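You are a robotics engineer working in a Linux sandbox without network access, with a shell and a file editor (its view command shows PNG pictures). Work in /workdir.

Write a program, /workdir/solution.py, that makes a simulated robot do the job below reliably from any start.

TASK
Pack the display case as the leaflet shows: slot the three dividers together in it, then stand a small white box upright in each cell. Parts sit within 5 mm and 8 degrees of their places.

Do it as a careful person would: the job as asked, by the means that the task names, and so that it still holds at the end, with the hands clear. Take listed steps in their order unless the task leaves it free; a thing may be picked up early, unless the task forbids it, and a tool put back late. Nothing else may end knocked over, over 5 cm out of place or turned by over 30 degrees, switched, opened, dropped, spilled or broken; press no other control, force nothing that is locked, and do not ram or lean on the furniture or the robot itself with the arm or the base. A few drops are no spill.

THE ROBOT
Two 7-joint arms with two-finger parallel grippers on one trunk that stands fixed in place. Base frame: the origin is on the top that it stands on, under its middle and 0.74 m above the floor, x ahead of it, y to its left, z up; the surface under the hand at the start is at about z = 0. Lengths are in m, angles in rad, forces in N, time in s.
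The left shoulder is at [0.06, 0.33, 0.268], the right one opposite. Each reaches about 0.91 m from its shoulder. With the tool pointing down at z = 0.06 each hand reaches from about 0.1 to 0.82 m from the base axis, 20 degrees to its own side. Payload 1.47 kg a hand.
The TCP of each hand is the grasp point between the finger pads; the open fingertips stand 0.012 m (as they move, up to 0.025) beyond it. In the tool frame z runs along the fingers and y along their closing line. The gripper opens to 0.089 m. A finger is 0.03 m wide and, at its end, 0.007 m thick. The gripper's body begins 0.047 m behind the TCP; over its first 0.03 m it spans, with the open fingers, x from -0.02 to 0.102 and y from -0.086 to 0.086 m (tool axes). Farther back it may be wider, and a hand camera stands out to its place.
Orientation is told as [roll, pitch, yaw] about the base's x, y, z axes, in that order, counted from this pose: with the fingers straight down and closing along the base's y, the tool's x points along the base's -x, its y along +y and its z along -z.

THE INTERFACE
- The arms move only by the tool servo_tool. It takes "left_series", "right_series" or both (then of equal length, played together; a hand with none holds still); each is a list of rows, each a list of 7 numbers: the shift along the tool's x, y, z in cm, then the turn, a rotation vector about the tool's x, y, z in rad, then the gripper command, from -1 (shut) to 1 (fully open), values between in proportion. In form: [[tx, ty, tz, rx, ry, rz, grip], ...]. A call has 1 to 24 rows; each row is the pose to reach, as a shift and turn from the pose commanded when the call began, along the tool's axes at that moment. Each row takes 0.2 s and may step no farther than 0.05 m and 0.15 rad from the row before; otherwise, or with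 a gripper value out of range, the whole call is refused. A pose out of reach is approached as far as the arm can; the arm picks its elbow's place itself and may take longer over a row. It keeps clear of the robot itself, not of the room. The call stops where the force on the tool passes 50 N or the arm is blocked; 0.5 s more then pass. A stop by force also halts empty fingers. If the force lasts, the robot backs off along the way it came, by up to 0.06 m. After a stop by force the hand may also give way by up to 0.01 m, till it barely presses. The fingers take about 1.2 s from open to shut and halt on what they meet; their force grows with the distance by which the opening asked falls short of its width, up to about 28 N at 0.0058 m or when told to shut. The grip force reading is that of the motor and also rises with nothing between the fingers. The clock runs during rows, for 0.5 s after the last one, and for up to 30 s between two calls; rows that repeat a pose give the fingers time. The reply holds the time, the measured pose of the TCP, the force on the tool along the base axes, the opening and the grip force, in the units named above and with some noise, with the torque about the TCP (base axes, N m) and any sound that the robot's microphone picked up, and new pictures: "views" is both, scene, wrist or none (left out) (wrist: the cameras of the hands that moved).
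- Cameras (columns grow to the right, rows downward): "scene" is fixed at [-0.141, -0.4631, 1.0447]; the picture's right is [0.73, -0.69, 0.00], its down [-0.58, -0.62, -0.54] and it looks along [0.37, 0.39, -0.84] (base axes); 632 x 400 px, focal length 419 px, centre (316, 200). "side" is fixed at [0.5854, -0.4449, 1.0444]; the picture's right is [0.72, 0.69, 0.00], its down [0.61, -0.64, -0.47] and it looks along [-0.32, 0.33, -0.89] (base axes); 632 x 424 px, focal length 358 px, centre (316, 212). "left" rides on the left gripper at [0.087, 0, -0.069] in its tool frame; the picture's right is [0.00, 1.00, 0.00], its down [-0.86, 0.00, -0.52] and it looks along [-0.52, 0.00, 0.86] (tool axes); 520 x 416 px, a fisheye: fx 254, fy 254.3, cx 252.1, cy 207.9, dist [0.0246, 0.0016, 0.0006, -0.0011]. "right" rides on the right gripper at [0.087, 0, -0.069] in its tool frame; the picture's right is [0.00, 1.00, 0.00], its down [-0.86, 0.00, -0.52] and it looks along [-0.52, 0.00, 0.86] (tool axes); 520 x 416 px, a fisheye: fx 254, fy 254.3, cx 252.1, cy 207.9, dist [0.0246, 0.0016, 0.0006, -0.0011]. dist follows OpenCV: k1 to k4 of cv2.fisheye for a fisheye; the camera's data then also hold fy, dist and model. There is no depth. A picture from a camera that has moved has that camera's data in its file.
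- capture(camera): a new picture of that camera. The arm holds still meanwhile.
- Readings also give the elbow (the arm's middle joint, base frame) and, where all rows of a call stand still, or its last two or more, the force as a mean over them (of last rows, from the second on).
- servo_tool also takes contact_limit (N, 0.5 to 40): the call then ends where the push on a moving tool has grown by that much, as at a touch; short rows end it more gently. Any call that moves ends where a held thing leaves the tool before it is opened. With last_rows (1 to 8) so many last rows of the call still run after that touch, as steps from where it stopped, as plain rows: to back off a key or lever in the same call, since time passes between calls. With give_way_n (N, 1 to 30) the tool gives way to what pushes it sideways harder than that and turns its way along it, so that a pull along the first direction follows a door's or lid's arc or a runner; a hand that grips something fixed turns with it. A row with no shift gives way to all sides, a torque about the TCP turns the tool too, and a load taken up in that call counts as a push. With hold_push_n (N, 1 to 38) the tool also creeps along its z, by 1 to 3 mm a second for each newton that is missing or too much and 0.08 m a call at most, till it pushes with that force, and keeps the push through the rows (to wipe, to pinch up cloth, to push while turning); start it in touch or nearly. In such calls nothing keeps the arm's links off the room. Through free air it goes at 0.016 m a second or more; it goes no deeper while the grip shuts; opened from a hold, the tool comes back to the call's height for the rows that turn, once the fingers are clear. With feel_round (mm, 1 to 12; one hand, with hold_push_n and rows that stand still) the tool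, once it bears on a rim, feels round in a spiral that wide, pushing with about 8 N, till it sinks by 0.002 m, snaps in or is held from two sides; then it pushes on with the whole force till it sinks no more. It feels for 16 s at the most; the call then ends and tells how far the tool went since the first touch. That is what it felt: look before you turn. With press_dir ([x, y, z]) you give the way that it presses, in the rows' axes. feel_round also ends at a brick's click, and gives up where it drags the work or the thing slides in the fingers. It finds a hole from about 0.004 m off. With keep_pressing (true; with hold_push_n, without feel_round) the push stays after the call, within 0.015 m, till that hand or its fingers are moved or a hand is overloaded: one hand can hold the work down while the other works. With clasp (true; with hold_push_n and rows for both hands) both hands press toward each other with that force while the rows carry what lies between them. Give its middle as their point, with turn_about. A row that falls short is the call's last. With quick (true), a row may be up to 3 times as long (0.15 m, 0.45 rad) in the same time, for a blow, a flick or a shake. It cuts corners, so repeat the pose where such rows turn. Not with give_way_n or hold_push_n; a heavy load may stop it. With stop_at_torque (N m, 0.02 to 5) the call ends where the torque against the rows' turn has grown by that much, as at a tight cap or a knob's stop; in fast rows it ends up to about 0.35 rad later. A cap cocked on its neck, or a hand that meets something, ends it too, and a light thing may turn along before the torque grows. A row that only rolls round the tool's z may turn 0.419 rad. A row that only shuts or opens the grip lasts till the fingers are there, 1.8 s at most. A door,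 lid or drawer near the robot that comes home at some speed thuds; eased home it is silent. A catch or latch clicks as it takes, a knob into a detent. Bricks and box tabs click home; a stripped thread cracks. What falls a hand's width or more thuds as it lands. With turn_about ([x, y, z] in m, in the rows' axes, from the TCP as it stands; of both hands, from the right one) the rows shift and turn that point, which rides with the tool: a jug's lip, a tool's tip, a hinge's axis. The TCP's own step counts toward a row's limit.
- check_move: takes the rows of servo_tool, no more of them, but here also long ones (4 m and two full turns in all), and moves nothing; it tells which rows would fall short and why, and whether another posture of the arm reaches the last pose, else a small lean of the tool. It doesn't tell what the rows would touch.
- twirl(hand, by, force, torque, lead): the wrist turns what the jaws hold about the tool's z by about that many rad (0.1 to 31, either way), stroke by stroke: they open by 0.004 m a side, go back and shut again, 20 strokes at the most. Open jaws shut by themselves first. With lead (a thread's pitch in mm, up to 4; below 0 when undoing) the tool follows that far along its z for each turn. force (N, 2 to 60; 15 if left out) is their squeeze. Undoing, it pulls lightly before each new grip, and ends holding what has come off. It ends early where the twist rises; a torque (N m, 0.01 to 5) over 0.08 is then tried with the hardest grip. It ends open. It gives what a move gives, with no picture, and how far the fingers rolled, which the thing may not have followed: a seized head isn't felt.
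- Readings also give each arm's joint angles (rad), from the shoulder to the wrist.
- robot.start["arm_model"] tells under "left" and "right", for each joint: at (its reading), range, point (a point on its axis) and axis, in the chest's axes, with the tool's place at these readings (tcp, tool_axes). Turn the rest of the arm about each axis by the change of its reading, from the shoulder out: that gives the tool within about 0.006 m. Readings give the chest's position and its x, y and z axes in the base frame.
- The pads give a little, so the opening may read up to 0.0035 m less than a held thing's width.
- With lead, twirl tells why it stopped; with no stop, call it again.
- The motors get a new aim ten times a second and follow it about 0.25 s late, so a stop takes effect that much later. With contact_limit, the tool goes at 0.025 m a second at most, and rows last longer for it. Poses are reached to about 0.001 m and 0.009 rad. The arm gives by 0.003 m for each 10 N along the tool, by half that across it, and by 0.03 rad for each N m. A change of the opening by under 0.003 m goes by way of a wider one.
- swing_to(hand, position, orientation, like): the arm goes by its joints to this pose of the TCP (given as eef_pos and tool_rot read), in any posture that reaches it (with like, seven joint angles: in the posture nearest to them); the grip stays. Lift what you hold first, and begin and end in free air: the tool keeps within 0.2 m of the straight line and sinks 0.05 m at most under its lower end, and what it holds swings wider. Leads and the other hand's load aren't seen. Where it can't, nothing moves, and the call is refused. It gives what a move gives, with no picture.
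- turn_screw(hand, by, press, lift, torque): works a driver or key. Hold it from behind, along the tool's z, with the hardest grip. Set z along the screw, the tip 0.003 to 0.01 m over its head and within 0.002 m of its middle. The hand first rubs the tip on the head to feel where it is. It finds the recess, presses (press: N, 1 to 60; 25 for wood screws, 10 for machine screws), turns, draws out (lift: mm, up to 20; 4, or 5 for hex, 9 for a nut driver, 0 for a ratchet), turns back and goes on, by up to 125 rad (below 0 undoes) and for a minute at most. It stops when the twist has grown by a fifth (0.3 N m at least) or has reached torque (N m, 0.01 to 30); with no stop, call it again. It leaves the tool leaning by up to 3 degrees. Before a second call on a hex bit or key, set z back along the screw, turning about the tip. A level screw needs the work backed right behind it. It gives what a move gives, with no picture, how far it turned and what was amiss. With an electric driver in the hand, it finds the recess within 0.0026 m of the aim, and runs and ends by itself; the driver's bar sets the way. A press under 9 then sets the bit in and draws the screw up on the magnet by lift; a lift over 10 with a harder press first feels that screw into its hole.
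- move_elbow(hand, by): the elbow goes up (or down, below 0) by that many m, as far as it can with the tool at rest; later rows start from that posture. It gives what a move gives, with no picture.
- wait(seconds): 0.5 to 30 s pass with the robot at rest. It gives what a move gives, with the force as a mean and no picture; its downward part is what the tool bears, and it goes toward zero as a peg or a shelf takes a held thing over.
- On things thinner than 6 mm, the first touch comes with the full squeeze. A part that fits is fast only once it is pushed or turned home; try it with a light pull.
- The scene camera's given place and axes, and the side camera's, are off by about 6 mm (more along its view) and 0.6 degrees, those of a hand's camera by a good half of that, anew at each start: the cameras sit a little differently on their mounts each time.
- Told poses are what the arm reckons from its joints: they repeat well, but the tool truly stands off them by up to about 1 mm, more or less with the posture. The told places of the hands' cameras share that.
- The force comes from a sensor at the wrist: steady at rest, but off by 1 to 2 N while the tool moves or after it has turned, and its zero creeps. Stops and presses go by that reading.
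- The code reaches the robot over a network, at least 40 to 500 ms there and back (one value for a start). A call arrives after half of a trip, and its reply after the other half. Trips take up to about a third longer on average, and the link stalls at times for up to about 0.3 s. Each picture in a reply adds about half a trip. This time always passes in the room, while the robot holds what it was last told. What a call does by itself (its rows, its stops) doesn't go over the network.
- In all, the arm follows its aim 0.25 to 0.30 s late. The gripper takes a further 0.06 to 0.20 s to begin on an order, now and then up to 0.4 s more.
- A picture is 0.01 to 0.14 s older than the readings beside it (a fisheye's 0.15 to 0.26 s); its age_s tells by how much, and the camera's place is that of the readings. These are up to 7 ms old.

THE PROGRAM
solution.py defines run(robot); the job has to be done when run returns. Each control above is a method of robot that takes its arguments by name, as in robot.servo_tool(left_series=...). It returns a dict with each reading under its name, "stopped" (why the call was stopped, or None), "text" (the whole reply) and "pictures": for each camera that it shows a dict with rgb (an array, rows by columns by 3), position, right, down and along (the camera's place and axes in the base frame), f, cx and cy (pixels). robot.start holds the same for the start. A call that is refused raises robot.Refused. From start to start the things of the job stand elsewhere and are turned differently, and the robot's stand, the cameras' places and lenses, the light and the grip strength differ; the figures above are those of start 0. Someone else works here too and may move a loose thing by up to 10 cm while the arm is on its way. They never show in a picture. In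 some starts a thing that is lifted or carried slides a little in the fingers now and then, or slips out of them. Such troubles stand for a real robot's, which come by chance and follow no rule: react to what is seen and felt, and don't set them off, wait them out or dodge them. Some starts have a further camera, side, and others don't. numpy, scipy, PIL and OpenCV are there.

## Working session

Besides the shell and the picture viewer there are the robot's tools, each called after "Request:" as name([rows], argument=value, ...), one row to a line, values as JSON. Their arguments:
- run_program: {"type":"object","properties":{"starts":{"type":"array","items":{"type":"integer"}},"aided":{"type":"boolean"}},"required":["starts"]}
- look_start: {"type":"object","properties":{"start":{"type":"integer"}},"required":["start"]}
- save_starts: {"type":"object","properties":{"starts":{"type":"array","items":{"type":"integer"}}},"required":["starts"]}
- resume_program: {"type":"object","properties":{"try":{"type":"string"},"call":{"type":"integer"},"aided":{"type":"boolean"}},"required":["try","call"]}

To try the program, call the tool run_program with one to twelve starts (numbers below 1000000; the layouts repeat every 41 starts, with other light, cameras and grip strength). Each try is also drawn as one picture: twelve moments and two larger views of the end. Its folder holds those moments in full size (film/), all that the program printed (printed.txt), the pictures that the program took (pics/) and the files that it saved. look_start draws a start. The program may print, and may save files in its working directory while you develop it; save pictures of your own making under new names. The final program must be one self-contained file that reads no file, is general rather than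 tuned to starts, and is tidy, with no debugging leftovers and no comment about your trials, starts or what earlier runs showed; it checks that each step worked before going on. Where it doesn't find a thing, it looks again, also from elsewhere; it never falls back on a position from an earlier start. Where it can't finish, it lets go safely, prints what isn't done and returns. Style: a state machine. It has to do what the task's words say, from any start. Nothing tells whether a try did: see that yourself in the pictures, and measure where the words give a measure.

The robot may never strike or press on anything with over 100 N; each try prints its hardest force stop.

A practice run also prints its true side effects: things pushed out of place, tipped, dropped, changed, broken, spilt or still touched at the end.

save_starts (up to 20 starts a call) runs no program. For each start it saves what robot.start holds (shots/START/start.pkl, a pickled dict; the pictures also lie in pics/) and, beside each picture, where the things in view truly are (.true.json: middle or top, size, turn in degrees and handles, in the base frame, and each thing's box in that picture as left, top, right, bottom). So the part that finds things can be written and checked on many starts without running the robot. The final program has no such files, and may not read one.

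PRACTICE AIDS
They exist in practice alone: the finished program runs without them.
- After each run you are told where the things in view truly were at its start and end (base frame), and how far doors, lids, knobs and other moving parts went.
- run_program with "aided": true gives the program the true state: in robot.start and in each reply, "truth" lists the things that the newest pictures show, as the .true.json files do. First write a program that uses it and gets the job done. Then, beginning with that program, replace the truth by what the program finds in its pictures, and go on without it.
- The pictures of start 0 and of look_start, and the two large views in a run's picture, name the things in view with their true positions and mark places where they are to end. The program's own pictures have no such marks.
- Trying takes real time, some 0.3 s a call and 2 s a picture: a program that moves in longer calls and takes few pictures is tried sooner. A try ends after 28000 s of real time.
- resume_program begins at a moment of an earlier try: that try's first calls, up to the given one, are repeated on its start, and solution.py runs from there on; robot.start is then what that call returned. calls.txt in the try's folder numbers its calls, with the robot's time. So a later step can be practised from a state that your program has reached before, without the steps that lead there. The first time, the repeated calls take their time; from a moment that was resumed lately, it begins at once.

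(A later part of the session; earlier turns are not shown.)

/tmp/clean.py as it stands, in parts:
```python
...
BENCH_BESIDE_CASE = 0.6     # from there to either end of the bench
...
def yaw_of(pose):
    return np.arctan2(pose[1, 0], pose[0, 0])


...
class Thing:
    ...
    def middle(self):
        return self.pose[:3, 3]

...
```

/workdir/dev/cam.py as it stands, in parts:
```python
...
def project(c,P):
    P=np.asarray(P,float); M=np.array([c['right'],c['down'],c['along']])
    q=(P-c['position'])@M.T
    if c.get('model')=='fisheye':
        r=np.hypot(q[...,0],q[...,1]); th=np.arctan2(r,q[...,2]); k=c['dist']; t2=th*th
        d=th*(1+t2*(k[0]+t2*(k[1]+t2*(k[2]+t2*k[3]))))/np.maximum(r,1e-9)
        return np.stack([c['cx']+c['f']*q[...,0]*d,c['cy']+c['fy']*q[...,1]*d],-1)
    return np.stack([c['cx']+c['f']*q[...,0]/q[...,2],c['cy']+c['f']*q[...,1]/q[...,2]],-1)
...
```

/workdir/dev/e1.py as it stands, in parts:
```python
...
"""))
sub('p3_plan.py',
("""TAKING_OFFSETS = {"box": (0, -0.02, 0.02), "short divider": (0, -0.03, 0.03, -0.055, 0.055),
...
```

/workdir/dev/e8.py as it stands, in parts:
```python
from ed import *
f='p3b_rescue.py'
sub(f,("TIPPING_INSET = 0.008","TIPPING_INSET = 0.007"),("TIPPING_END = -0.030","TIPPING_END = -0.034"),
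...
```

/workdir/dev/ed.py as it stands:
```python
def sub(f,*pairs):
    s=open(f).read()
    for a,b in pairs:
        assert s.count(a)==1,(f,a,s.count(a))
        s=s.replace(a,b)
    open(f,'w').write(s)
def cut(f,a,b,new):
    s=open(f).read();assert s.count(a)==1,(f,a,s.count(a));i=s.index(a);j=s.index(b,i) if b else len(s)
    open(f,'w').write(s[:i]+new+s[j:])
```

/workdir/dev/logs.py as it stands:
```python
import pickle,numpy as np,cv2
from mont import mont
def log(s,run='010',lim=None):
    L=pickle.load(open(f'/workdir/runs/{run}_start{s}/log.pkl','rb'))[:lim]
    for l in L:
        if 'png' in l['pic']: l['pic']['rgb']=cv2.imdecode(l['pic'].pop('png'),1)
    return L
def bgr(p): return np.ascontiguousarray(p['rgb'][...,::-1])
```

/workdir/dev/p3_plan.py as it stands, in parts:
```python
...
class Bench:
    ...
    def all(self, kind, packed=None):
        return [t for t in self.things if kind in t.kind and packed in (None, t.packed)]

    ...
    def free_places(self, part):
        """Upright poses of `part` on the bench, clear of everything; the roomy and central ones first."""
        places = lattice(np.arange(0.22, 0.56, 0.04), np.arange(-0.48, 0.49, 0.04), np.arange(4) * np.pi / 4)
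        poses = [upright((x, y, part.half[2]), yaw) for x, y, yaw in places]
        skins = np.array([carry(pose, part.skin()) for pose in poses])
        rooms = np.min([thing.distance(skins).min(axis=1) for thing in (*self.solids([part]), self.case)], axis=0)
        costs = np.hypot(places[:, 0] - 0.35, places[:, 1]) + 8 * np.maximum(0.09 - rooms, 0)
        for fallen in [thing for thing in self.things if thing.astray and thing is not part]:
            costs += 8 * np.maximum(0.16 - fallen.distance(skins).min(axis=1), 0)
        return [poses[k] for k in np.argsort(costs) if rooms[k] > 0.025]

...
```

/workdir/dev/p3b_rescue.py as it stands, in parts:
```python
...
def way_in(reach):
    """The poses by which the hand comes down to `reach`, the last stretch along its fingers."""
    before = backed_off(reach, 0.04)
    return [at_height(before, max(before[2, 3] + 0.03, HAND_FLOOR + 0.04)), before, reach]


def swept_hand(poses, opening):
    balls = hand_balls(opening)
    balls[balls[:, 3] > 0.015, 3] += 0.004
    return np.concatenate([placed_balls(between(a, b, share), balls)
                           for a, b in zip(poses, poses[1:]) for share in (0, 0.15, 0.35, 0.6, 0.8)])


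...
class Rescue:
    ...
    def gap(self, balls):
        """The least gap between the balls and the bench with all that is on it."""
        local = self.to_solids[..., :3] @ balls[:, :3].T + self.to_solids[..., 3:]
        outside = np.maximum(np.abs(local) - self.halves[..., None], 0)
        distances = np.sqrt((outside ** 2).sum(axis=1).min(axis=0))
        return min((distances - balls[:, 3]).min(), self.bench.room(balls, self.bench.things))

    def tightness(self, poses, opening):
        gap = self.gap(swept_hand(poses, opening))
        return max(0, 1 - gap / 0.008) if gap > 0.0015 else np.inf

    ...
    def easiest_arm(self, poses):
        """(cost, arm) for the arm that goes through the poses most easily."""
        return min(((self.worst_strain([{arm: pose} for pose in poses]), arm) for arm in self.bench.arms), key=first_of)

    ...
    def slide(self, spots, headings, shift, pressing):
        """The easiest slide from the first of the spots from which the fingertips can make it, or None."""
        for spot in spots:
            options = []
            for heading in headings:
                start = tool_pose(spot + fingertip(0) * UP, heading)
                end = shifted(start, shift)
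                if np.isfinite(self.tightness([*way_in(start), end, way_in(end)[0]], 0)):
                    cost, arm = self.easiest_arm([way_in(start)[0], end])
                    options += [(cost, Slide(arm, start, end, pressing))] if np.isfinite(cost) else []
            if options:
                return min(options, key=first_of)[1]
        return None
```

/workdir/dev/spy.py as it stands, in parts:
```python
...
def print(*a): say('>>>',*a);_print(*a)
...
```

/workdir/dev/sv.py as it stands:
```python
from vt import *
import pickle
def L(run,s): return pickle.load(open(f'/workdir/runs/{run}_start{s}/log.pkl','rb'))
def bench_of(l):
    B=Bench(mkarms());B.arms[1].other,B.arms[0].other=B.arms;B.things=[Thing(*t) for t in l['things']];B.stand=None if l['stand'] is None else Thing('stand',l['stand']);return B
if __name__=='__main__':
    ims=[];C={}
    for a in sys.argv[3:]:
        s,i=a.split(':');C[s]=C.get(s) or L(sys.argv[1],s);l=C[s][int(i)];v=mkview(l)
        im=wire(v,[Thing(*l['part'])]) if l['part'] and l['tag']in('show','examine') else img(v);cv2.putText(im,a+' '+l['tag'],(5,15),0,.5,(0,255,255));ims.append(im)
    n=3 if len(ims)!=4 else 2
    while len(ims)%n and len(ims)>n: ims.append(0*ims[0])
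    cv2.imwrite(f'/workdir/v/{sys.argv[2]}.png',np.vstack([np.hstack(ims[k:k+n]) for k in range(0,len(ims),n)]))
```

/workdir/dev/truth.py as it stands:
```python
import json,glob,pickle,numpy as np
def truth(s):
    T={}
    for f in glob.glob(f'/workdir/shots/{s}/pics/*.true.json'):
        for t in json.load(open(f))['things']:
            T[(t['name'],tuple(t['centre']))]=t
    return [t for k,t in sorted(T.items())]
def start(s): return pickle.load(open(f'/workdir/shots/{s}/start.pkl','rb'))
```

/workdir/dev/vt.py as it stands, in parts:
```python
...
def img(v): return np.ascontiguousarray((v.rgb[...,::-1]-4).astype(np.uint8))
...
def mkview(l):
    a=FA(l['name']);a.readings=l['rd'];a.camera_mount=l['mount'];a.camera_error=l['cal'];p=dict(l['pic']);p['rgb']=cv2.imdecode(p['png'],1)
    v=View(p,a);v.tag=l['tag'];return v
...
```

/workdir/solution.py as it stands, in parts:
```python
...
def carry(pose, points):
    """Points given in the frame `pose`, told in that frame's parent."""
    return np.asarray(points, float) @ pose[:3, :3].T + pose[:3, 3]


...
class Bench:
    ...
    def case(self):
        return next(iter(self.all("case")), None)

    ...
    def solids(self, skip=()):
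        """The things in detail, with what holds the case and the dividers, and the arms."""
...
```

View /workdir/v/a137.png

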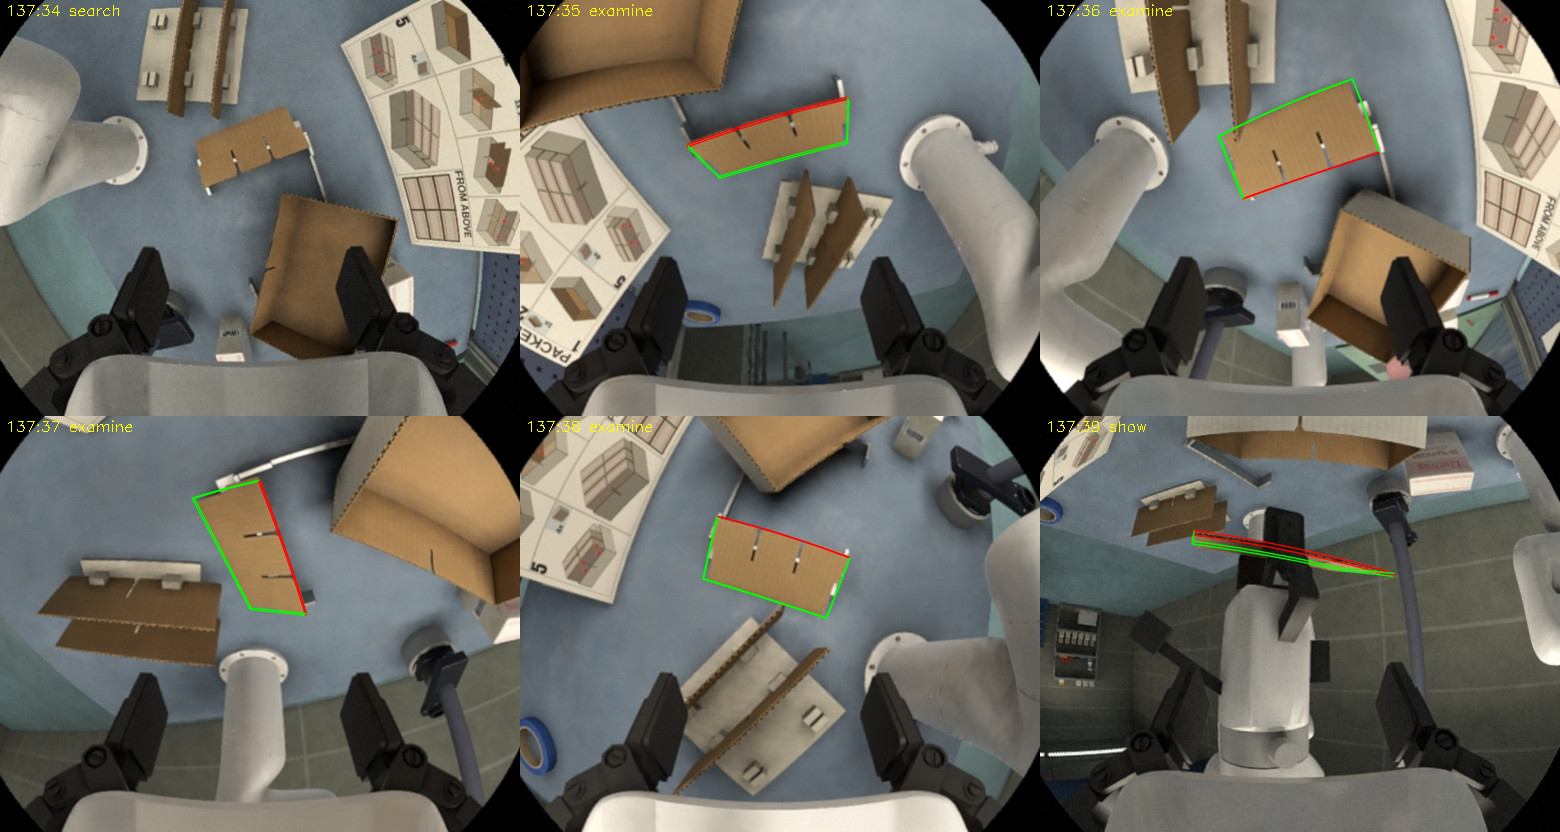

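```bash
cd /workdir/dev; sed -n '1,27p' ../runs/048_start137/out.txt | cut -c1-200; OMP_NUM_THREADS=1 python sv.py 048 a137 137:26 137:28 137:29 137:30 137:31 137:32
```

```text
begin
117 #17 calibrate_cameras [-1.5  0.9 -7.  -5.4  6.9 -0.1 -4. ] [-0.7 -1.9 -1.1 -2.2 -1.  -1.2 -2. ] [285.4 100.5  40. ] -89.86
117 #17 find_parts [] [('ca', 285, 100), ('le', 588, 153), ('sh', 197, 464), ('lo', 252, 435), ('lo', 307, 407), ('bo', 450, -308), ('bo', 441, -103), ('bo', 255, -375), ('bo', 109, -121), ('bo', 301,
117 #17 choose the short divider left cost 0.5 lean -0.2 off -2 [197.1 463.9] 
   hold #21 0.91 [ 0.2  0.1 -3.9 -0.5  0. ]
DROP wedge 0.16 [278.7 100.3  73.8]
>>> Setback: the short divider is not in the fingers, which stand 0 mm apart
202 #21 recover left -> search
222 #24 search left -> find_fallen
   found short divider 0.49 [281. 100.  75.] tilt 10 err [ 1.4 -1.   0.8 -0.3]
   found short divider 0.51 [282. 101.  77.] tilt 9 err [ 2.  -0.4  3.3 -1.1]
   found short divider 0.47 [281. 101.  77.] tilt 9 err [ 1.4 -0.4  2.9 -1.1]
   found short divider 0.49 [281. 100.  75.] tilt 10 err [ 0.8 -0.9  1.1 -0.1]
256 #28 examine left -> judge
256 #28 rescue seize right first 0 cost 0.1 slant 0.2 at [10.   0.  38.5] suits True
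294 #28 seize right -> lift_out
   stop lift_out row 4 (right hand): the force on the tool changed [286.8 100.3 115.5] F [-0.2, -0.5, 0.6]
302 #28 lift_out right -> regrasp
302 #28 regrasp right -> show
   found short divider 0.51 [330. -30. 300.] tilt 0 err [-0.5 -0.4 -0.   0.4]
   corrected [0.4 0.  0.3] [ 0. -0. -0.] err [ 0.   0.5 -0.   0.2]
316 #30 show right -> level
328 #31 level right -> bring
DROP lean 1 48
>>> Setback: the short divider is not in the fingers, which stand 0 mm apart
349 #31 recover right -> search
366 #34 search right -> find_fallen
```

View /workdir/v/a137.png

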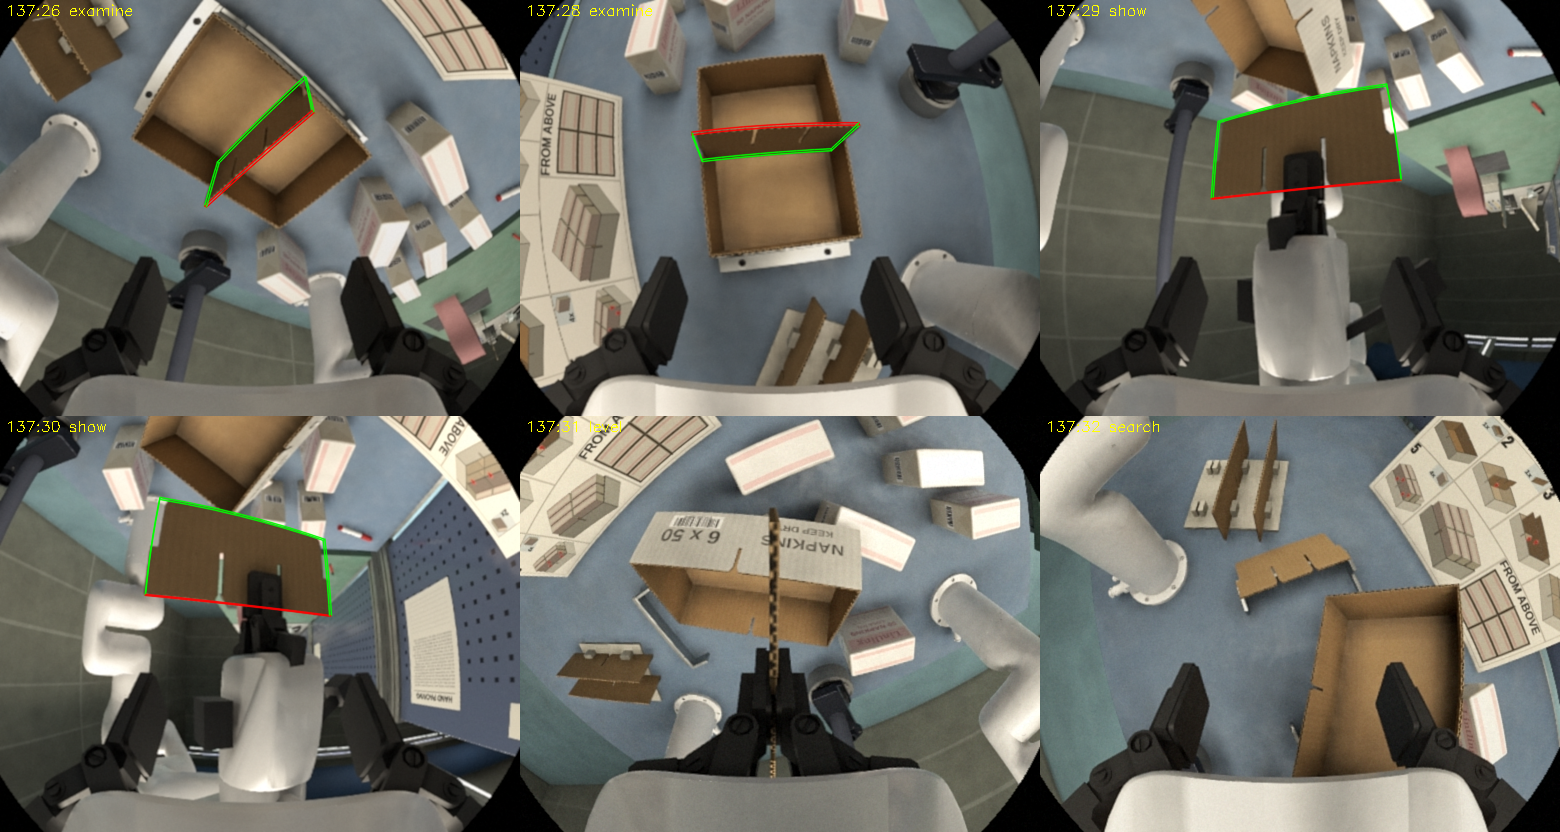

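```bash
cd /workdir/dev; for s in 136 140 144 145 146; do echo "== $s"; grep -E "calibrate_cameras" ../runs/048_start$s/out.txt | sed 's/.*\] \[/[/' ; grep -E -B2 -A3 "SHOVE" ../runs/048_start$s/out.txt | grep -vE "examine|recover|^--" | cut -c1-170; done
```

```text
== 136
[285.6 -49.8  40. ] -90.01
   found short divider 0.64 [ 283. -216.   16.] tilt 68 err [ 0.7 -0.9 -1.1 -1.6]
713 #62 rescue slide ('right', 'SHOVE', array([-66.,   1.]))
   found short divider 0.74 [ 223. -222.   16.] tilt 71 err [ 1.4  0.5 -0.3  0.4]
   found short divider 0.75 [ 222. -221.   16.] tilt 72 err [-0.4  0.7 -0.4  0.9]
788 #66 rescue slide ('left', 'SHOVE', array([-106.,   -0.]))
   stop slide row 2 (left hand): the force on the tool changed  [ 324.  -221.3   34.2] F [0.1, -0.5, 0.5]
>>> Setback: the left hand met something on its way to the short divider
   found short divider 0.74 [ 222. -221.   16.] tilt 72 err [ 0.2  0.6 -0.5  1.3]
909 #73 rescue slide ('left', 'SHOVE', array([-36.,   0.]))
   found short divider 0.73 [ 194. -231.    9.] tilt 77 err [ 0.5 -1.1  2.1 -5.6]
   found short divider 0.80 [ 193. -230.    7.] tilt 84 err [-0.8 -0.  -0.2  0.8]
== 140
[285.1 250.1  40. ] -89.99
   found short divider 0.55 [284. 102.  39.] tilt 30 err [-1.  -0.6 -0.2 -1. ]
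388 #34 rescue slide ('left', 'SHOVE', array([-66.,  -0.]))
   stop slide row 21 (left hand): the force on the tool changed [386.8 102.7  62.1] F [-0.1, 0.1, 0.0]
>>> Setback: the left hand met something on its way to the short divider
   found short divider 0.65 [286.  85.  16.] tilt 70 err [ 0.8  0.2 -0.5  0.5]
720 #57 rescue slide ('left', 'SHOVE', array([-66.,   0.]))
   found short divider 0.75 [226.  79.  16.] tilt 69 err [ 0.  -0.7  0.3 -1.9]
   found short divider 0.75 [226.  80.  16.] tilt 69 err [ 0.3 -0.4  0.5 -1.8]
== 144
[285.4 250.3  40. ] -89.85
   found short divider 0.53 [279. 396.  40.] tilt 28 err [-1.1 -0.2  0.9  0.5]
402 #37 rescue slide ('left', 'SHOVE', array([106.,   1.]))
   found short divider 0.06 [360. 396.  39.] tilt 27 err [79.9  0.3  0.1 -1.1]
   found short divider 0.47 [279. 395.  39.] tilt 31 err [-1.2 -1.4 -0.2  2.9]
   found short divider 0.50 [279. 396.  40.] tilt 29 err [-0.9 -0.3  1.2  0.6]
495 #45 rescue slide ('left', 'SHOVE', array([106.,   0.]))
   check: left hand would fall short: ro row 1: joint 2, 4 at its end (1 is at the shoulder); short by 0.021 m and 0.0 rad; another
   found short divider 0.04 [366. 396.  41.] tilt 28 err [86.1 -0.4  1.7 -0.1]
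   found short divider 0.51 [281. 396.  39.] tilt 28 err [ 1.4 -0.2 -0.2  0.5]
600 #53 rescue slide ('left', 'SHOVE', array([-66.,   0.]))
   found short divider 0.31 [221. 410.  26.] tilt 37 err [ -0.1  -7.8  10.4 -33. ]
   found short divider 0.72 [220. 418.  16.] tilt 71 err [-0.6 -0.5  0.4  1.3]
687 #57 rescue slide ('left', 'SHOVE', array([-66.,   0.]))
   found short divider 0.26 [167. 445.   5.] tilt 74 err [-38.7   3.7  -1.  -10.2]
   found short divider 0.77 [207. 441.   5.] tilt 84 err [ 0.8 -0.  -0.8 -0.3]
== 145
[185.2  99.5  40. ] -89.94
   found short divider 0.65 [182. -67.  17.] tilt 70 err [ 0.2 -0.6 -0.2  0.1]
573 #52 rescue slide ('left', 'SHOVE', array([106.,  -1.]))
   stop slide row 2 (left hand): the force on the tool changed  [ 80.2 -66.   36.1] F [0.3, -0.1, 0.6]
>>> Setback: the left hand met something on its way to the short divider
   found short divider 0.71 [182. -68.  18.] tilt 67 err [ 1.1 -1.   0.8 -3.1]
682 #59 rescue slide ('left', 'SHOVE', array([66., -0.]))
   stop slide row 3 (left hand): the force on the tool changed  [ 84.5 -67.7  34.1] F [0.0, -0.2, 0.2]
   found short divider 0.28 [246. -70.  17.] tilt 68 err [61.1 -3.3  0.1 -2.7]
   found short divider 0.72 [186. -76.  17.] tilt 71 err [-0.3 -0.5  1.2 -1.6]
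859 #71 rescue slide ('left', 'SHOVE', array([166.,  10.]))
   stop slide row 15 (left hand): the force on the tool changed [135.5 -79.1  31.9] F [-0.3, 0.0, 0.6]
   found short divider 0.11 [342. -79.  -5.] tilt 70 err [120.6   2.7 -11.5 -14.4]
== 146
[285.1 249.9  40. ] -89.89
   found short divider 0.65 [281.  83.  19.] tilt 66 err [-0.1 -1.7  1.7 -4.4]
609 #53 rescue slide ('left', 'SHOVE', array([66.,  0.]))
   stop slide row 16 (left hand): the force on the tool changed [178.6  93.7  79.4] F [-0.1, 1.1, 2.0]
>>> Setback: the left hand met something on its way to the short divider
   found short divider 0.67 [281.  85.  16.] tilt 70 err [-0.1  0.2 -0.9  0.5]
716 #60 rescue slide ('left', 'SHOVE', array([106.,   0.]))
   stop slide row 16 (left hand): the force on the tool changed [178.1  96.7  79.1] F [0.2, 0.1, -0.1]
>>> Setback: the left hand met something on its way to the short divider
```

```bash
cd /workdir/dev; cat spy.py
```

```text
# ---- development only
import pickle,time,traceback
np.set_printoptions(precision=1,suppress=True,linewidth=220)
LOG=[];OUT=[];CUR={'tag':'','t0':time.time(),'limit':3300};_print=print
class Done(Exception): pass
def say(*a): OUT.append(' '.join(str(x) for x in a))
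def print(*a): say('>>>',*a);_print(*a)
def _things(T):
    out=[]
    for t in T or []:
        k={'display case':'case','small white box':'box'}.get(t['name'],t['name'])
        if k in SIZES: out.append(Thing(k,upright(t['centre'],np.radians(t['yaw']))));out[-1].tilt=t['tilt']
    return out
class Spy:
    def __init__(s,r): s.r=r;s.start=r.start;s.Refused=r.Refused
    def __getattr__(s,n):
        def call(**k):
            try: r=getattr(s.r,n)(**k)
            except s.Refused as e: say('   refused',n,str(e)[:150]);raise
            if r.get('truth'): CUR['truth']=r['truth']
            if n=='check_move':
                if 'short' in r['text'] and not OUT[-1].startswith('   check'): say('   check:',r['text'][:30],r['text'].partition('(')[2][:90])
            elif n=='capture':
                J=CUR['job'];a=[a for a in J.arms if a.name==k['camera']][0];p=dict(r['pictures'][a.name]);p['png']=cv2.imencode('.png',p.pop('rgb'))[1]
                LOG.append(dict(tag=CUR['tag'],name=a.name,pic=p,truth=r.get('truth'),mount=a.camera_mount,cal=a.camera_error,things=[(t.kind,t.pose,t.packed,t.astray) for t in J.bench.things if t is not J.part],stand=J.bench.stand and J.bench.stand.pose,part=J.part and (J.part.kind,J.part.pose),grasp=J.arm.hold and J.arm.hold.grasp,rd={k:v for k,v in a.readings.items() if k not in('pictures','truth','text','arm_model')}))
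            else:
                h=k.get('hand') or('left' if 'left_series' in k else 'right')
                if r.get('stopped') and CUR['tag'] not in('press',) and not(CUR['tag']=='insert' and 'contact' in r['stopped'][:80] and 0): say('   stop',CUR['tag'],r['stopped'][11:60],np.array(r[h+'_eef_pos'])*1e3,'F',r[h+'_force'])
            if r.get('heard'): say('   HEARD',r['heard'])
            return r
        return call
_update=Hold.update
def _u(s,v):
    a=_update(s,v);sl=np.r_[s.slide[:3]*1e3,np.degrees(s.slide[3:])]
    if a<.75 or np.abs(sl-getattr(s,'last',0)).max()>1.2: say(f'   hold #{len(LOG)-1} {a:.2f}',sl)
    s.last=sl;return a
Hold.update=_u
_learn=Aiming.learn
def _l(s,aim,sh): say('   miss',aim*1e3,round(sh*1e3,1));_learn(s,aim,sh)
Aiming.learn=_l
def _near(kind,p):
    c=[t for l in LOG[-2:] for t in _things(l['truth']) if t.kind==kind]
    return min(c,key=lambda t:np.linalg.norm(t.middle-p)) if c else None
def _err(kind,P):
    t=_near(kind,P[:3,3]);return t and np.r_[(P[:3,3]-t.middle)*1e3,np.degrees(tilt_of(P))-t.tilt]
_refine=Finder.polish
_rn=Job.remeasure_neighbours
def rn(J,v):
    CUR['mute']=1;old={t:t.pose for t in J.bench.things+[J.bench.stand] if t};r=_rn(J,v);CUR['mute']=0
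    if r: say('   PUSHED',[(t.kind,(P[:3,3]*1e3).round(),(t.middle*1e3).round() if t in J.bench.things+[J.bench.stand] else 'gone') for t,P in old.items() if t.pose is not P or t not in J.bench.things+[J.bench.stand]])
    return r
Job.remeasure_neighbours=rn
def _r(s,poses):
    P,r=_refine(s,poses);CUR.get('mute') or say(f'   found {s.kind} {r:.2f}',(P[:3,3]*1e3).round(),'tilt',round(np.degrees(tilt_of(P))),'err',_err(s.kind,P));return P,r
Finder.polish=_r
_correct=Hold.correct
def _c(s,P):
    g=s.grasp;_correct(s,P);d=inverse(g)@s.grasp;say('   corrected',d[:3,3]*1e3,np.degrees(rotvec_of(d)),'err',_err(s.part.kind,CUR['job'].arm.pose@inverse(s.grasp)))
Hold.correct=_c
_st=Job.stroke
def st(J,a,s,e):
    f=_st(J,a,s,e);d=unit((s-e)[:3,3]);say('   F',round(f@d,1),round(f[2],1));return f
Job.stroke=st
QUIET='raise_hands survey find_case take_stock approach grip lift bring align insert release judge find_fallen'.split()
def _wrap(name):
    f=getattr(Job,name)
    def g(J):
        if time.time()-CUR['t0']>CUR['limit']: raise Done('TIME')
        CUR['tag']=name;r=f(J);a=J.arm;pre=f"{a.readings['clock']:.0f} #{len(LOG)-1} {name}"
        if name=='calibrate_cameras': say(pre,*[np.r_[b.camera_error[:3]*1e3,np.degrees(b.camera_error[3:6])*10,b.camera_error[6]*1e3] for b in J.arms],J.bench.case.middle*1e3,round(np.degrees(yaw_of(J.bench.case.pose)),2))
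        elif name=='find_parts': say(pre,J.missing,[(t.kind[:2],*(t.middle[:2]*1e3).round().astype(int).tolist()) for t in J.bench.things if not t.packed])
        elif name=='choose':
            if r==J.approach: t=J.transfer;say(pre,J.place.name,t.arm.name,f'cost {t.cost:.1f} lean {np.arcsin(t.grasp[2,0]):.1f} off {t.grasp[0,3]*1e3:.0f}',t.part.middle[:2]*1e3,'' if t.packs else 'RELAY')
        elif name=='regrasp' and r==J.bring: t=J.transfer;say(pre,f'cost {t.cost:.1f} slant {slant_of(t.goal@t.grasp):.2f} tilt {tilt_of(t.goal):.1f}',t.goal[:2,3]*1e3)
        elif name=='press': say('  ',pre,'misses',J.misses)
        elif name=='rescue':
            w=J.remedy;say(pre,CUR['names'][r.__func__],f'{w.arm.name} first {w.first} cost {w.cost:.1f} slant {slant_of(J.part.pose@w.reach):.1f} at {w.grasp[:3,3]*1e3} suits {suits_packing(J.part,w.grasp)}' if isinstance(w,Seizure) else (w.arm.name,round(np.degrees(yaw_of(w.hinge))),round(float(w.risen),2),'alone' if w.grasp is None else 'two') if isinstance(w,Tipping) else (w.arm.name,'drag' if w.pressing else 'SHOVE',((w.end-w.start)[:2,3]*1e3).round()) if isinstance(w,Slide) else '')
        elif name not in QUIET: say(pre,a.name,'->',CUR['names'].get(getattr(r,'__func__',0)))
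        return r
    setattr(Job,name,g);CUR.setdefault('names',{})[g]=name
for _n in QUIET+'calibrate_cameras find_parts choose set_down press inspect revisit recover search examine rescue seize ease_up lift_out catch push_upright tip_up slide regrasp show hand_over level lay_aside remeasure_case finish'.split():
    if hasattr(Job,_n): _wrap(_n)
def run(robot):
    say('begin')
    try:
        CUR['job']=J=Job(Spy(robot));J.run()
    except Done as e: say('DONE',e)
    except Exception: say(traceback.format_exc()[-900:]);raise
    finally:
        say('real s',round(time.time()-CUR['t0']),'cpu',round(time.process_time()));pickle.dump(LOG,open('log.pkl','wb'));open('out.txt','w').write('\n'.join(OUT)+'\n')
```

```bash
cd /workdir/dev; OMP_NUM_THREADS=1 python sv.py 048 a146 146:50 146:51 146:52 146:53 136:64 136:66; python - <<'E'
from sv import *
np.set_printoptions(precision=3,suppress=True)
l=L('048','146')[53]
for t in l['things']: print(t[0],t[1][:3,3],round(np.degrees(yaw_of(t[1]))))
E
```

```text
case [0.285 0.25  0.04 ] -90
leaflet [0.578 0.305 0.131] -90
long divider [0.217 0.563 0.052] -114
long divider [0.273 0.537 0.052] -114
box [ 0.545 -0.03   0.058] -101
box [ 0.34  -0.4    0.058] 90
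box [0.115 0.04  0.058] -77
box [ 0.199 -0.176  0.058] -18
box [ 0.328 -0.187  0.058] -86
box [ 0.5   -0.24   0.058] 90
```

View /workdir/v/a146.png

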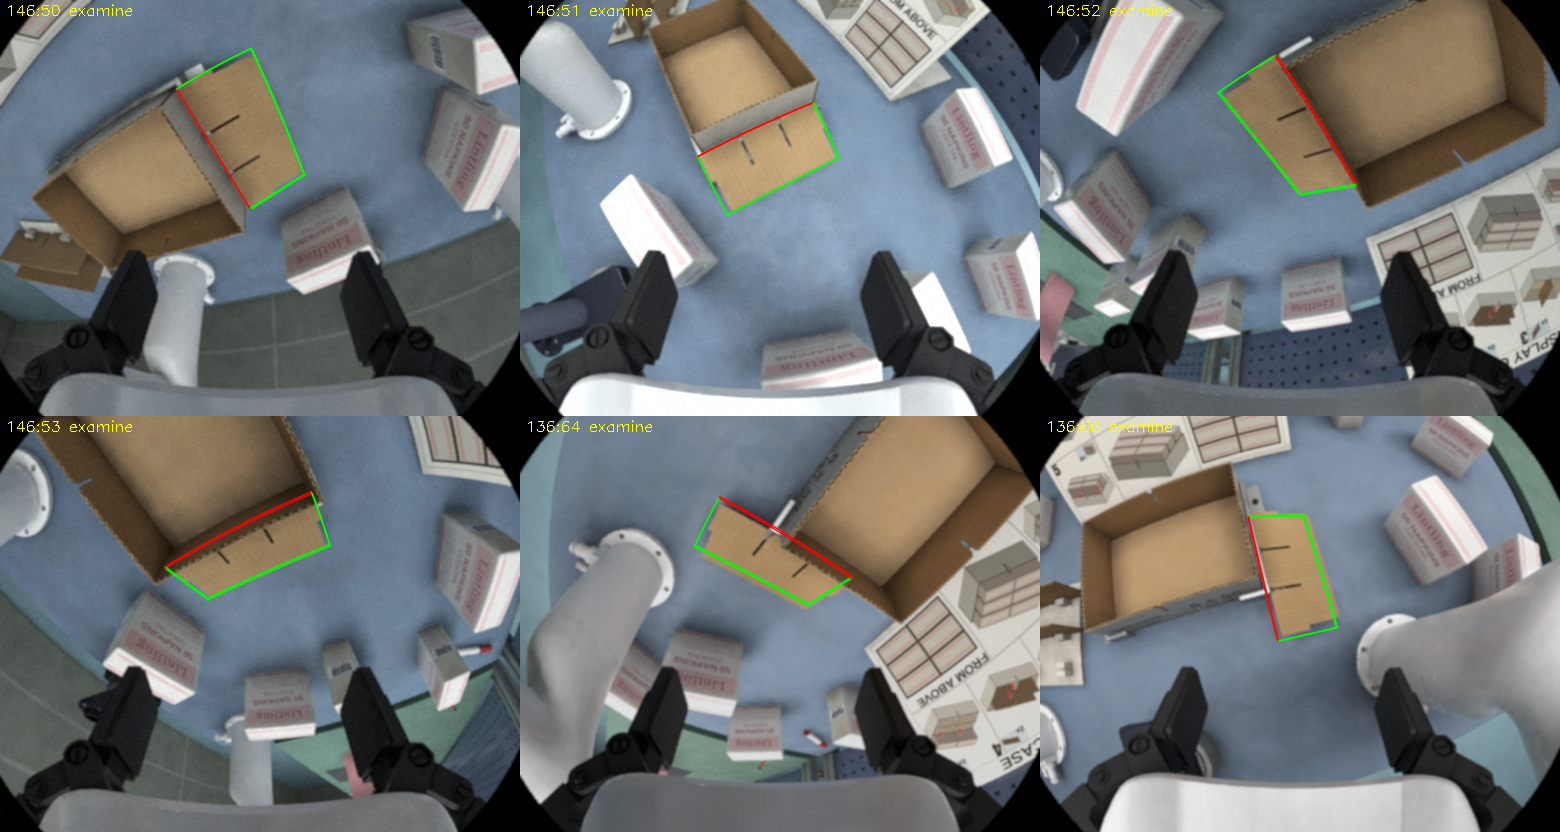

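```bash
cd /workdir/dev; cat vt.py | head -50; cat > t_z1.py <<'E'
from sv import *
ims=[]
for s,i in (('137',32),('137',34),('137',36),('137',37),('137',28),('137',26)):
    l=L('048',s)[i];v=mkview(l);B=bench_of(l)
    S=[t for t in B.solids() if t.kind=='bracket']
    im=cv2.resize(img(v),None,fx=3,fy=3,interpolation=cv2.INTER_CUBIC)
    for t in S:
        c=np.array(list(itertools.product((-1,1),repeat=3)))
        for a in c:
            for b in c:
                if np.abs(a-b).sum()==2 and (b-a).sum()>0:
                    px=v.project(carry(t.pose,np.linspace(a,b,10)*t.half));px=px[0] if isinstance(px,tuple) else px
                    cv2.polylines(im,[((px+.5)*3-.5).round().astype(np.int32)],False,(0,255,0),1)
    px=v.project(carry(B.case.pose,[(-.04,0,-.04)]));px=(px[0] if isinstance(px,tuple) else px)[0]*3
    x,y=int(np.clip(px[0]-330,0,1560-660)),int(np.clip(px[1]-330,0,1248-660));ims.append(im[y:y+660,x:x+660])
cv2.imwrite('/workdir/v/holder.png',np.vstack([np.hstack(ims[:3]),np.hstack(ims[3:])]))
E
OMP_NUM_THREADS=1 python t_z1.py; cmp /workdir/solution.py bak10/solution_046.py
```

```text
import sys,time,os
exec(''.join(open(f'/workdir/dev/{p}.py').read() for p in('p1_geometry','p2_arm','p3_plan','p3b_rescue','p4_vision','p4b_fallen')))
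from logs import log,bgr,mont
from truth import truth
np.set_printoptions(precision=2,suppress=True,linewidth=200)
_A={}
class FA(Arm):
    def __init__(s,name,oth=None):
        if not _A: _A.update({a.name:a for a in mkarms()})
        s.__dict__.update(_A[name].__dict__);s.robot=None;s.camera_error=np.zeros(7);s._o=oth;s.other=oth or FA('left' if name=='right' else 'right',s)
    def reading(s,w): return np.array((s._o or s).readings[f"{s.name}_{w}"])
def things_of(T):
    out=[]
    for t in T:
        k={'display case':'case','small white box':'box'}.get(t['name'],t['name'])
        if k not in SIZES: continue
        c=list(t['centre'])
        if k=='box' and abs(c[2]-.058)<.0011: c[2]=.0575
        P=upright(c,np.radians(t['yaw']))
        if k=='leaflet': P=P@frame((0,-0.023,0),(-LEAFLET_LEAN,0,0))
        out.append(Thing(k,P)); out[-1].tilt=t['tilt']
    return out
def views(s,run='010'):
    A={h:FA(h) for h in('left','right')};V=[]
    for l in log(s,run):
        if l['name'] not in A: continue
        a=A[l['name']];a.readings=l['rd'];a.camera_mount=l.get('mount',inverse(a.pose)@camera_pose(l['pic']));v=View(l['pic'],a);v.tag=l['tag'];v.truth=things_of(l['truth'] or []);v.rd=l['rd'];v.opening=a.opening;V.append(v)
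    return A,V
def img(v): return np.ascontiguousarray((v.rgb[...,::-1]-4).astype(np.uint8))
def draw(v,things,im=None,col=(0,255,0),k=1):
    im=img(v) if im is None else im
    for t in things:
        x,y,z=t.half
        loop=[(-x,-y,z),(x,-y,z),(x,y,z),(-x,y,z),(-x,-y,z)] if t.kind!='leaflet' else [(-x,0,z),(x,0,z),(x,0,-z),(-x,0,-z),(-x,0,z)]
        P=np.concatenate([np.linspace(a,b,8) for a,b in zip(loop,loop[1:])])
        cv2.polylines(im,[(((v.pixels(carry(t.pose,P))+.5)*k-.5)*16).astype(np.int32)],False,col,1,cv2.LINE_AA,4)
    return im
S=(18,0,29,6,22,8,33,2)
def views2(s,run,lim=None):
    """views with the calibration, things and grasp that the program had"""
    V=[];L=log(s,run,lim);cal={}
    for l in L: cal[l['name']]=l['cal']
    for i,l in enumerate(L):
        a=FA(l['name']);a.readings=l['rd'];a.camera_mount=l['mount'];a.camera_error=cal[l['name']]
        v=View(l['pic'],a);v.i=i;v.tag=l['tag'];v.truth=things_of(l['truth'] or []);v.rd=l['rd'];v.opening=a.opening
        v.things=[Thing(*t) for t in l['things']];v.part=l['part'] and Thing(*l['part']);v.grasp=l['grasp'];V.append(v)
    return V
def near(v,kind,p):
    c=[t for t in v.truth if t.kind==kind]
    return min(c,key=lambda t:np.linalg.norm(t.middle-p)) if c else NoneTraceback (most recent call last):
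  File "/workdir/dev/t_z1.py", line 12, in <module>
    px=v.project(carry(t.pose,np.linspace(a,b,10)*t.half));px=px[0] if isinstance(px,tuple) else px
       ^^^^^^^^^
AttributeError: 'View' object has no attribute 'project'
```

View /workdir/v/holder.png

```text
The path /workdir/v/holder.png does not exist. Please provide a valid path.
```

```bash
cd /workdir/dev; sed -i 's/v.project/v.pixels/g' t_z1.py; OMP_NUM_THREADS=1 python t_z1.py
```

```text
(no output)
```

View /workdir/v/holder.png

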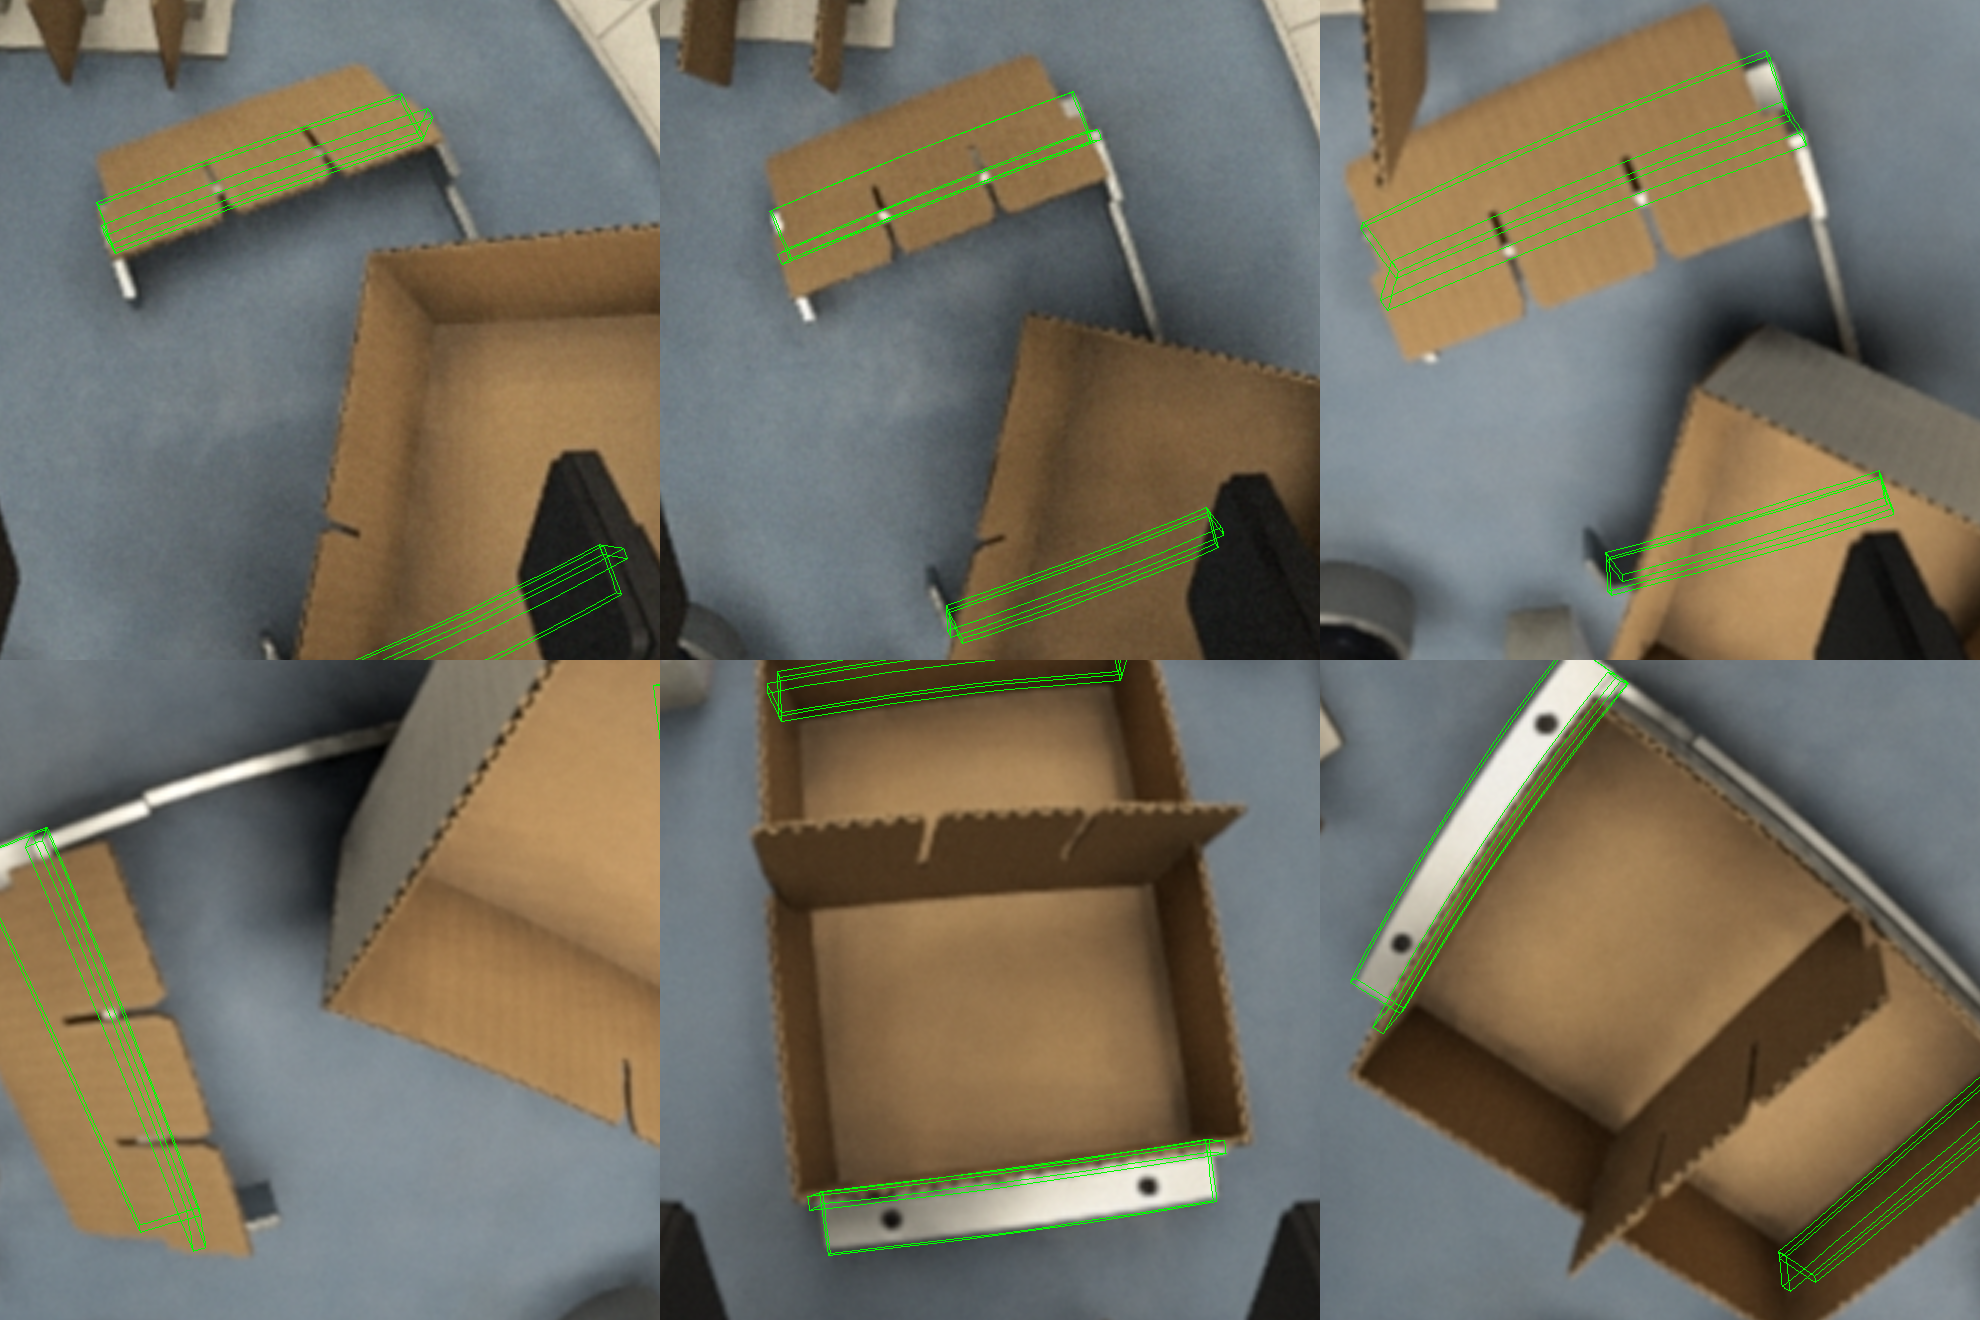

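```bash
cd /workdir/dev; mkdir -p bak11; cp p*.py bak11/; python - <<'E'
from ed import *
sub('p3_plan.py',('''np.arange(4) * np.pi / 4)
        poses =''','''np.arange(4) * np.pi / 4)
        ahead, aside = np.abs(places[:, :2] - self.case.middle[:2]).T
        places = places[(aside < BENCH_BESIDE_CASE) & (ahead + aside < 0.7)]    # the back corners hold odds and ends
        poses ='''))
sub('p3b_rescue.py',('''                if np.isfinite(self.tightness([*way_in(start), end, way_in(end)[0]], 0)):
                    cost, arm = self.easiest_arm([way_in(start)[0], end])
''','''                path = [*way_in(start), end, way_in(end)[0]]
                if all(self.gap(swept_hand(path, opening)) > 0.004 for opening in (0, 0.03)):
                    cost, arm = self.easiest_arm([path[0], end])
'''))
E
cat t_y6.py; cat t_y4.py; grep -n BENCH_BESIDE p*.py | grep -v _v
```

```text
from sv import *
import vt
exec(open('p5_job.py').read())
D=pickle.load(open('stuck.pkl','rb'));want=sys.argv[1:]
for d in D:
    if '/'.join(map(str,d['id'])) not in want: continue
    B=bench_of(d);part=Thing(d['kind'],d['pose'],astray=True);B.things.append(part);P=part.pose
    J=Job.__new__(Job);J.bench=B;J.arms=B.arms;J.part=part;J.barred=set();J.places=packing_order();J.place=next(p for p in J.places if p.kind==part.kind)
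    print(*d['id'],d['kind'][0],*(P[:3,3]*1e3).round().astype(int))
    for k in range(6):
        t=time.time();R=Rescue(B,part)
        if R.seizure(part.pose,()): print('   seize');break
        w=R.freeing_slide(J.barred);T=None if w else J.clearing()
        if T: print('   move',(T.part.middle[:2]*1e3).round(),(T.goal[:2,3]*1e3).round(),round(time.time()-t));T.part.pose=T.goal;J.barred.add(T.part);continue
        a='' if w else 'ANY';w=w or R.slide_inward(J.barred)
        if not w: print('   STUCK');break
        print('  ',a,w.arm.name,'drag' if w.pressing else 'SHOVE',((w.end-w.start)[:2,3]*1e3).round().tolist(),round(time.time()-t))
        J.barred.add(spot_of(part.pose));part.pose=shifted(part.pose,.9*(w.end-w.start)[:3,3])
from sv import *
D=pickle.load(open('stuck.pkl','rb'))
for d in D:
    B=bench_of(d);part=Thing(d['kind'],d['pose'],astray=True);B.things.append(part);P=part.pose
    w=Rescue(B,part).seizure(P,());full=list(B.things)
    B.things=[t for t in full if t.packed or t.kind!='box'];w2=w or Rescue(B,part).seizure(P,())
    print(*d['id'],d['what'][:4],d['kind'][0],*(P[:3,3]*1e3).round().astype(int),'|',*np.degrees(np.arcsin(P[2,::2])).round().astype(int),'|',w and(w.first,round(w.cost,1)),'' if w else w2 and ('nobox',w2.first,round(w2.cost,1)))
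p1_geometry.py:37:BENCH_BESIDE_CASE = 0.6     # from there to either end of the bench
p3_plan.py:90:        places = places[(aside < BENCH_BESIDE_CASE) & (ahead + aside < 0.7)]    # the back corners hold odds and ends
p4b_fallen.py:34:        beyond = (x < BENCH_FRONT) | (x > case.middle[0] + BOARD_BEHIND_CASE) | (np.abs(y - case.middle[1]) > BENCH_BESIDE_CASE)
```

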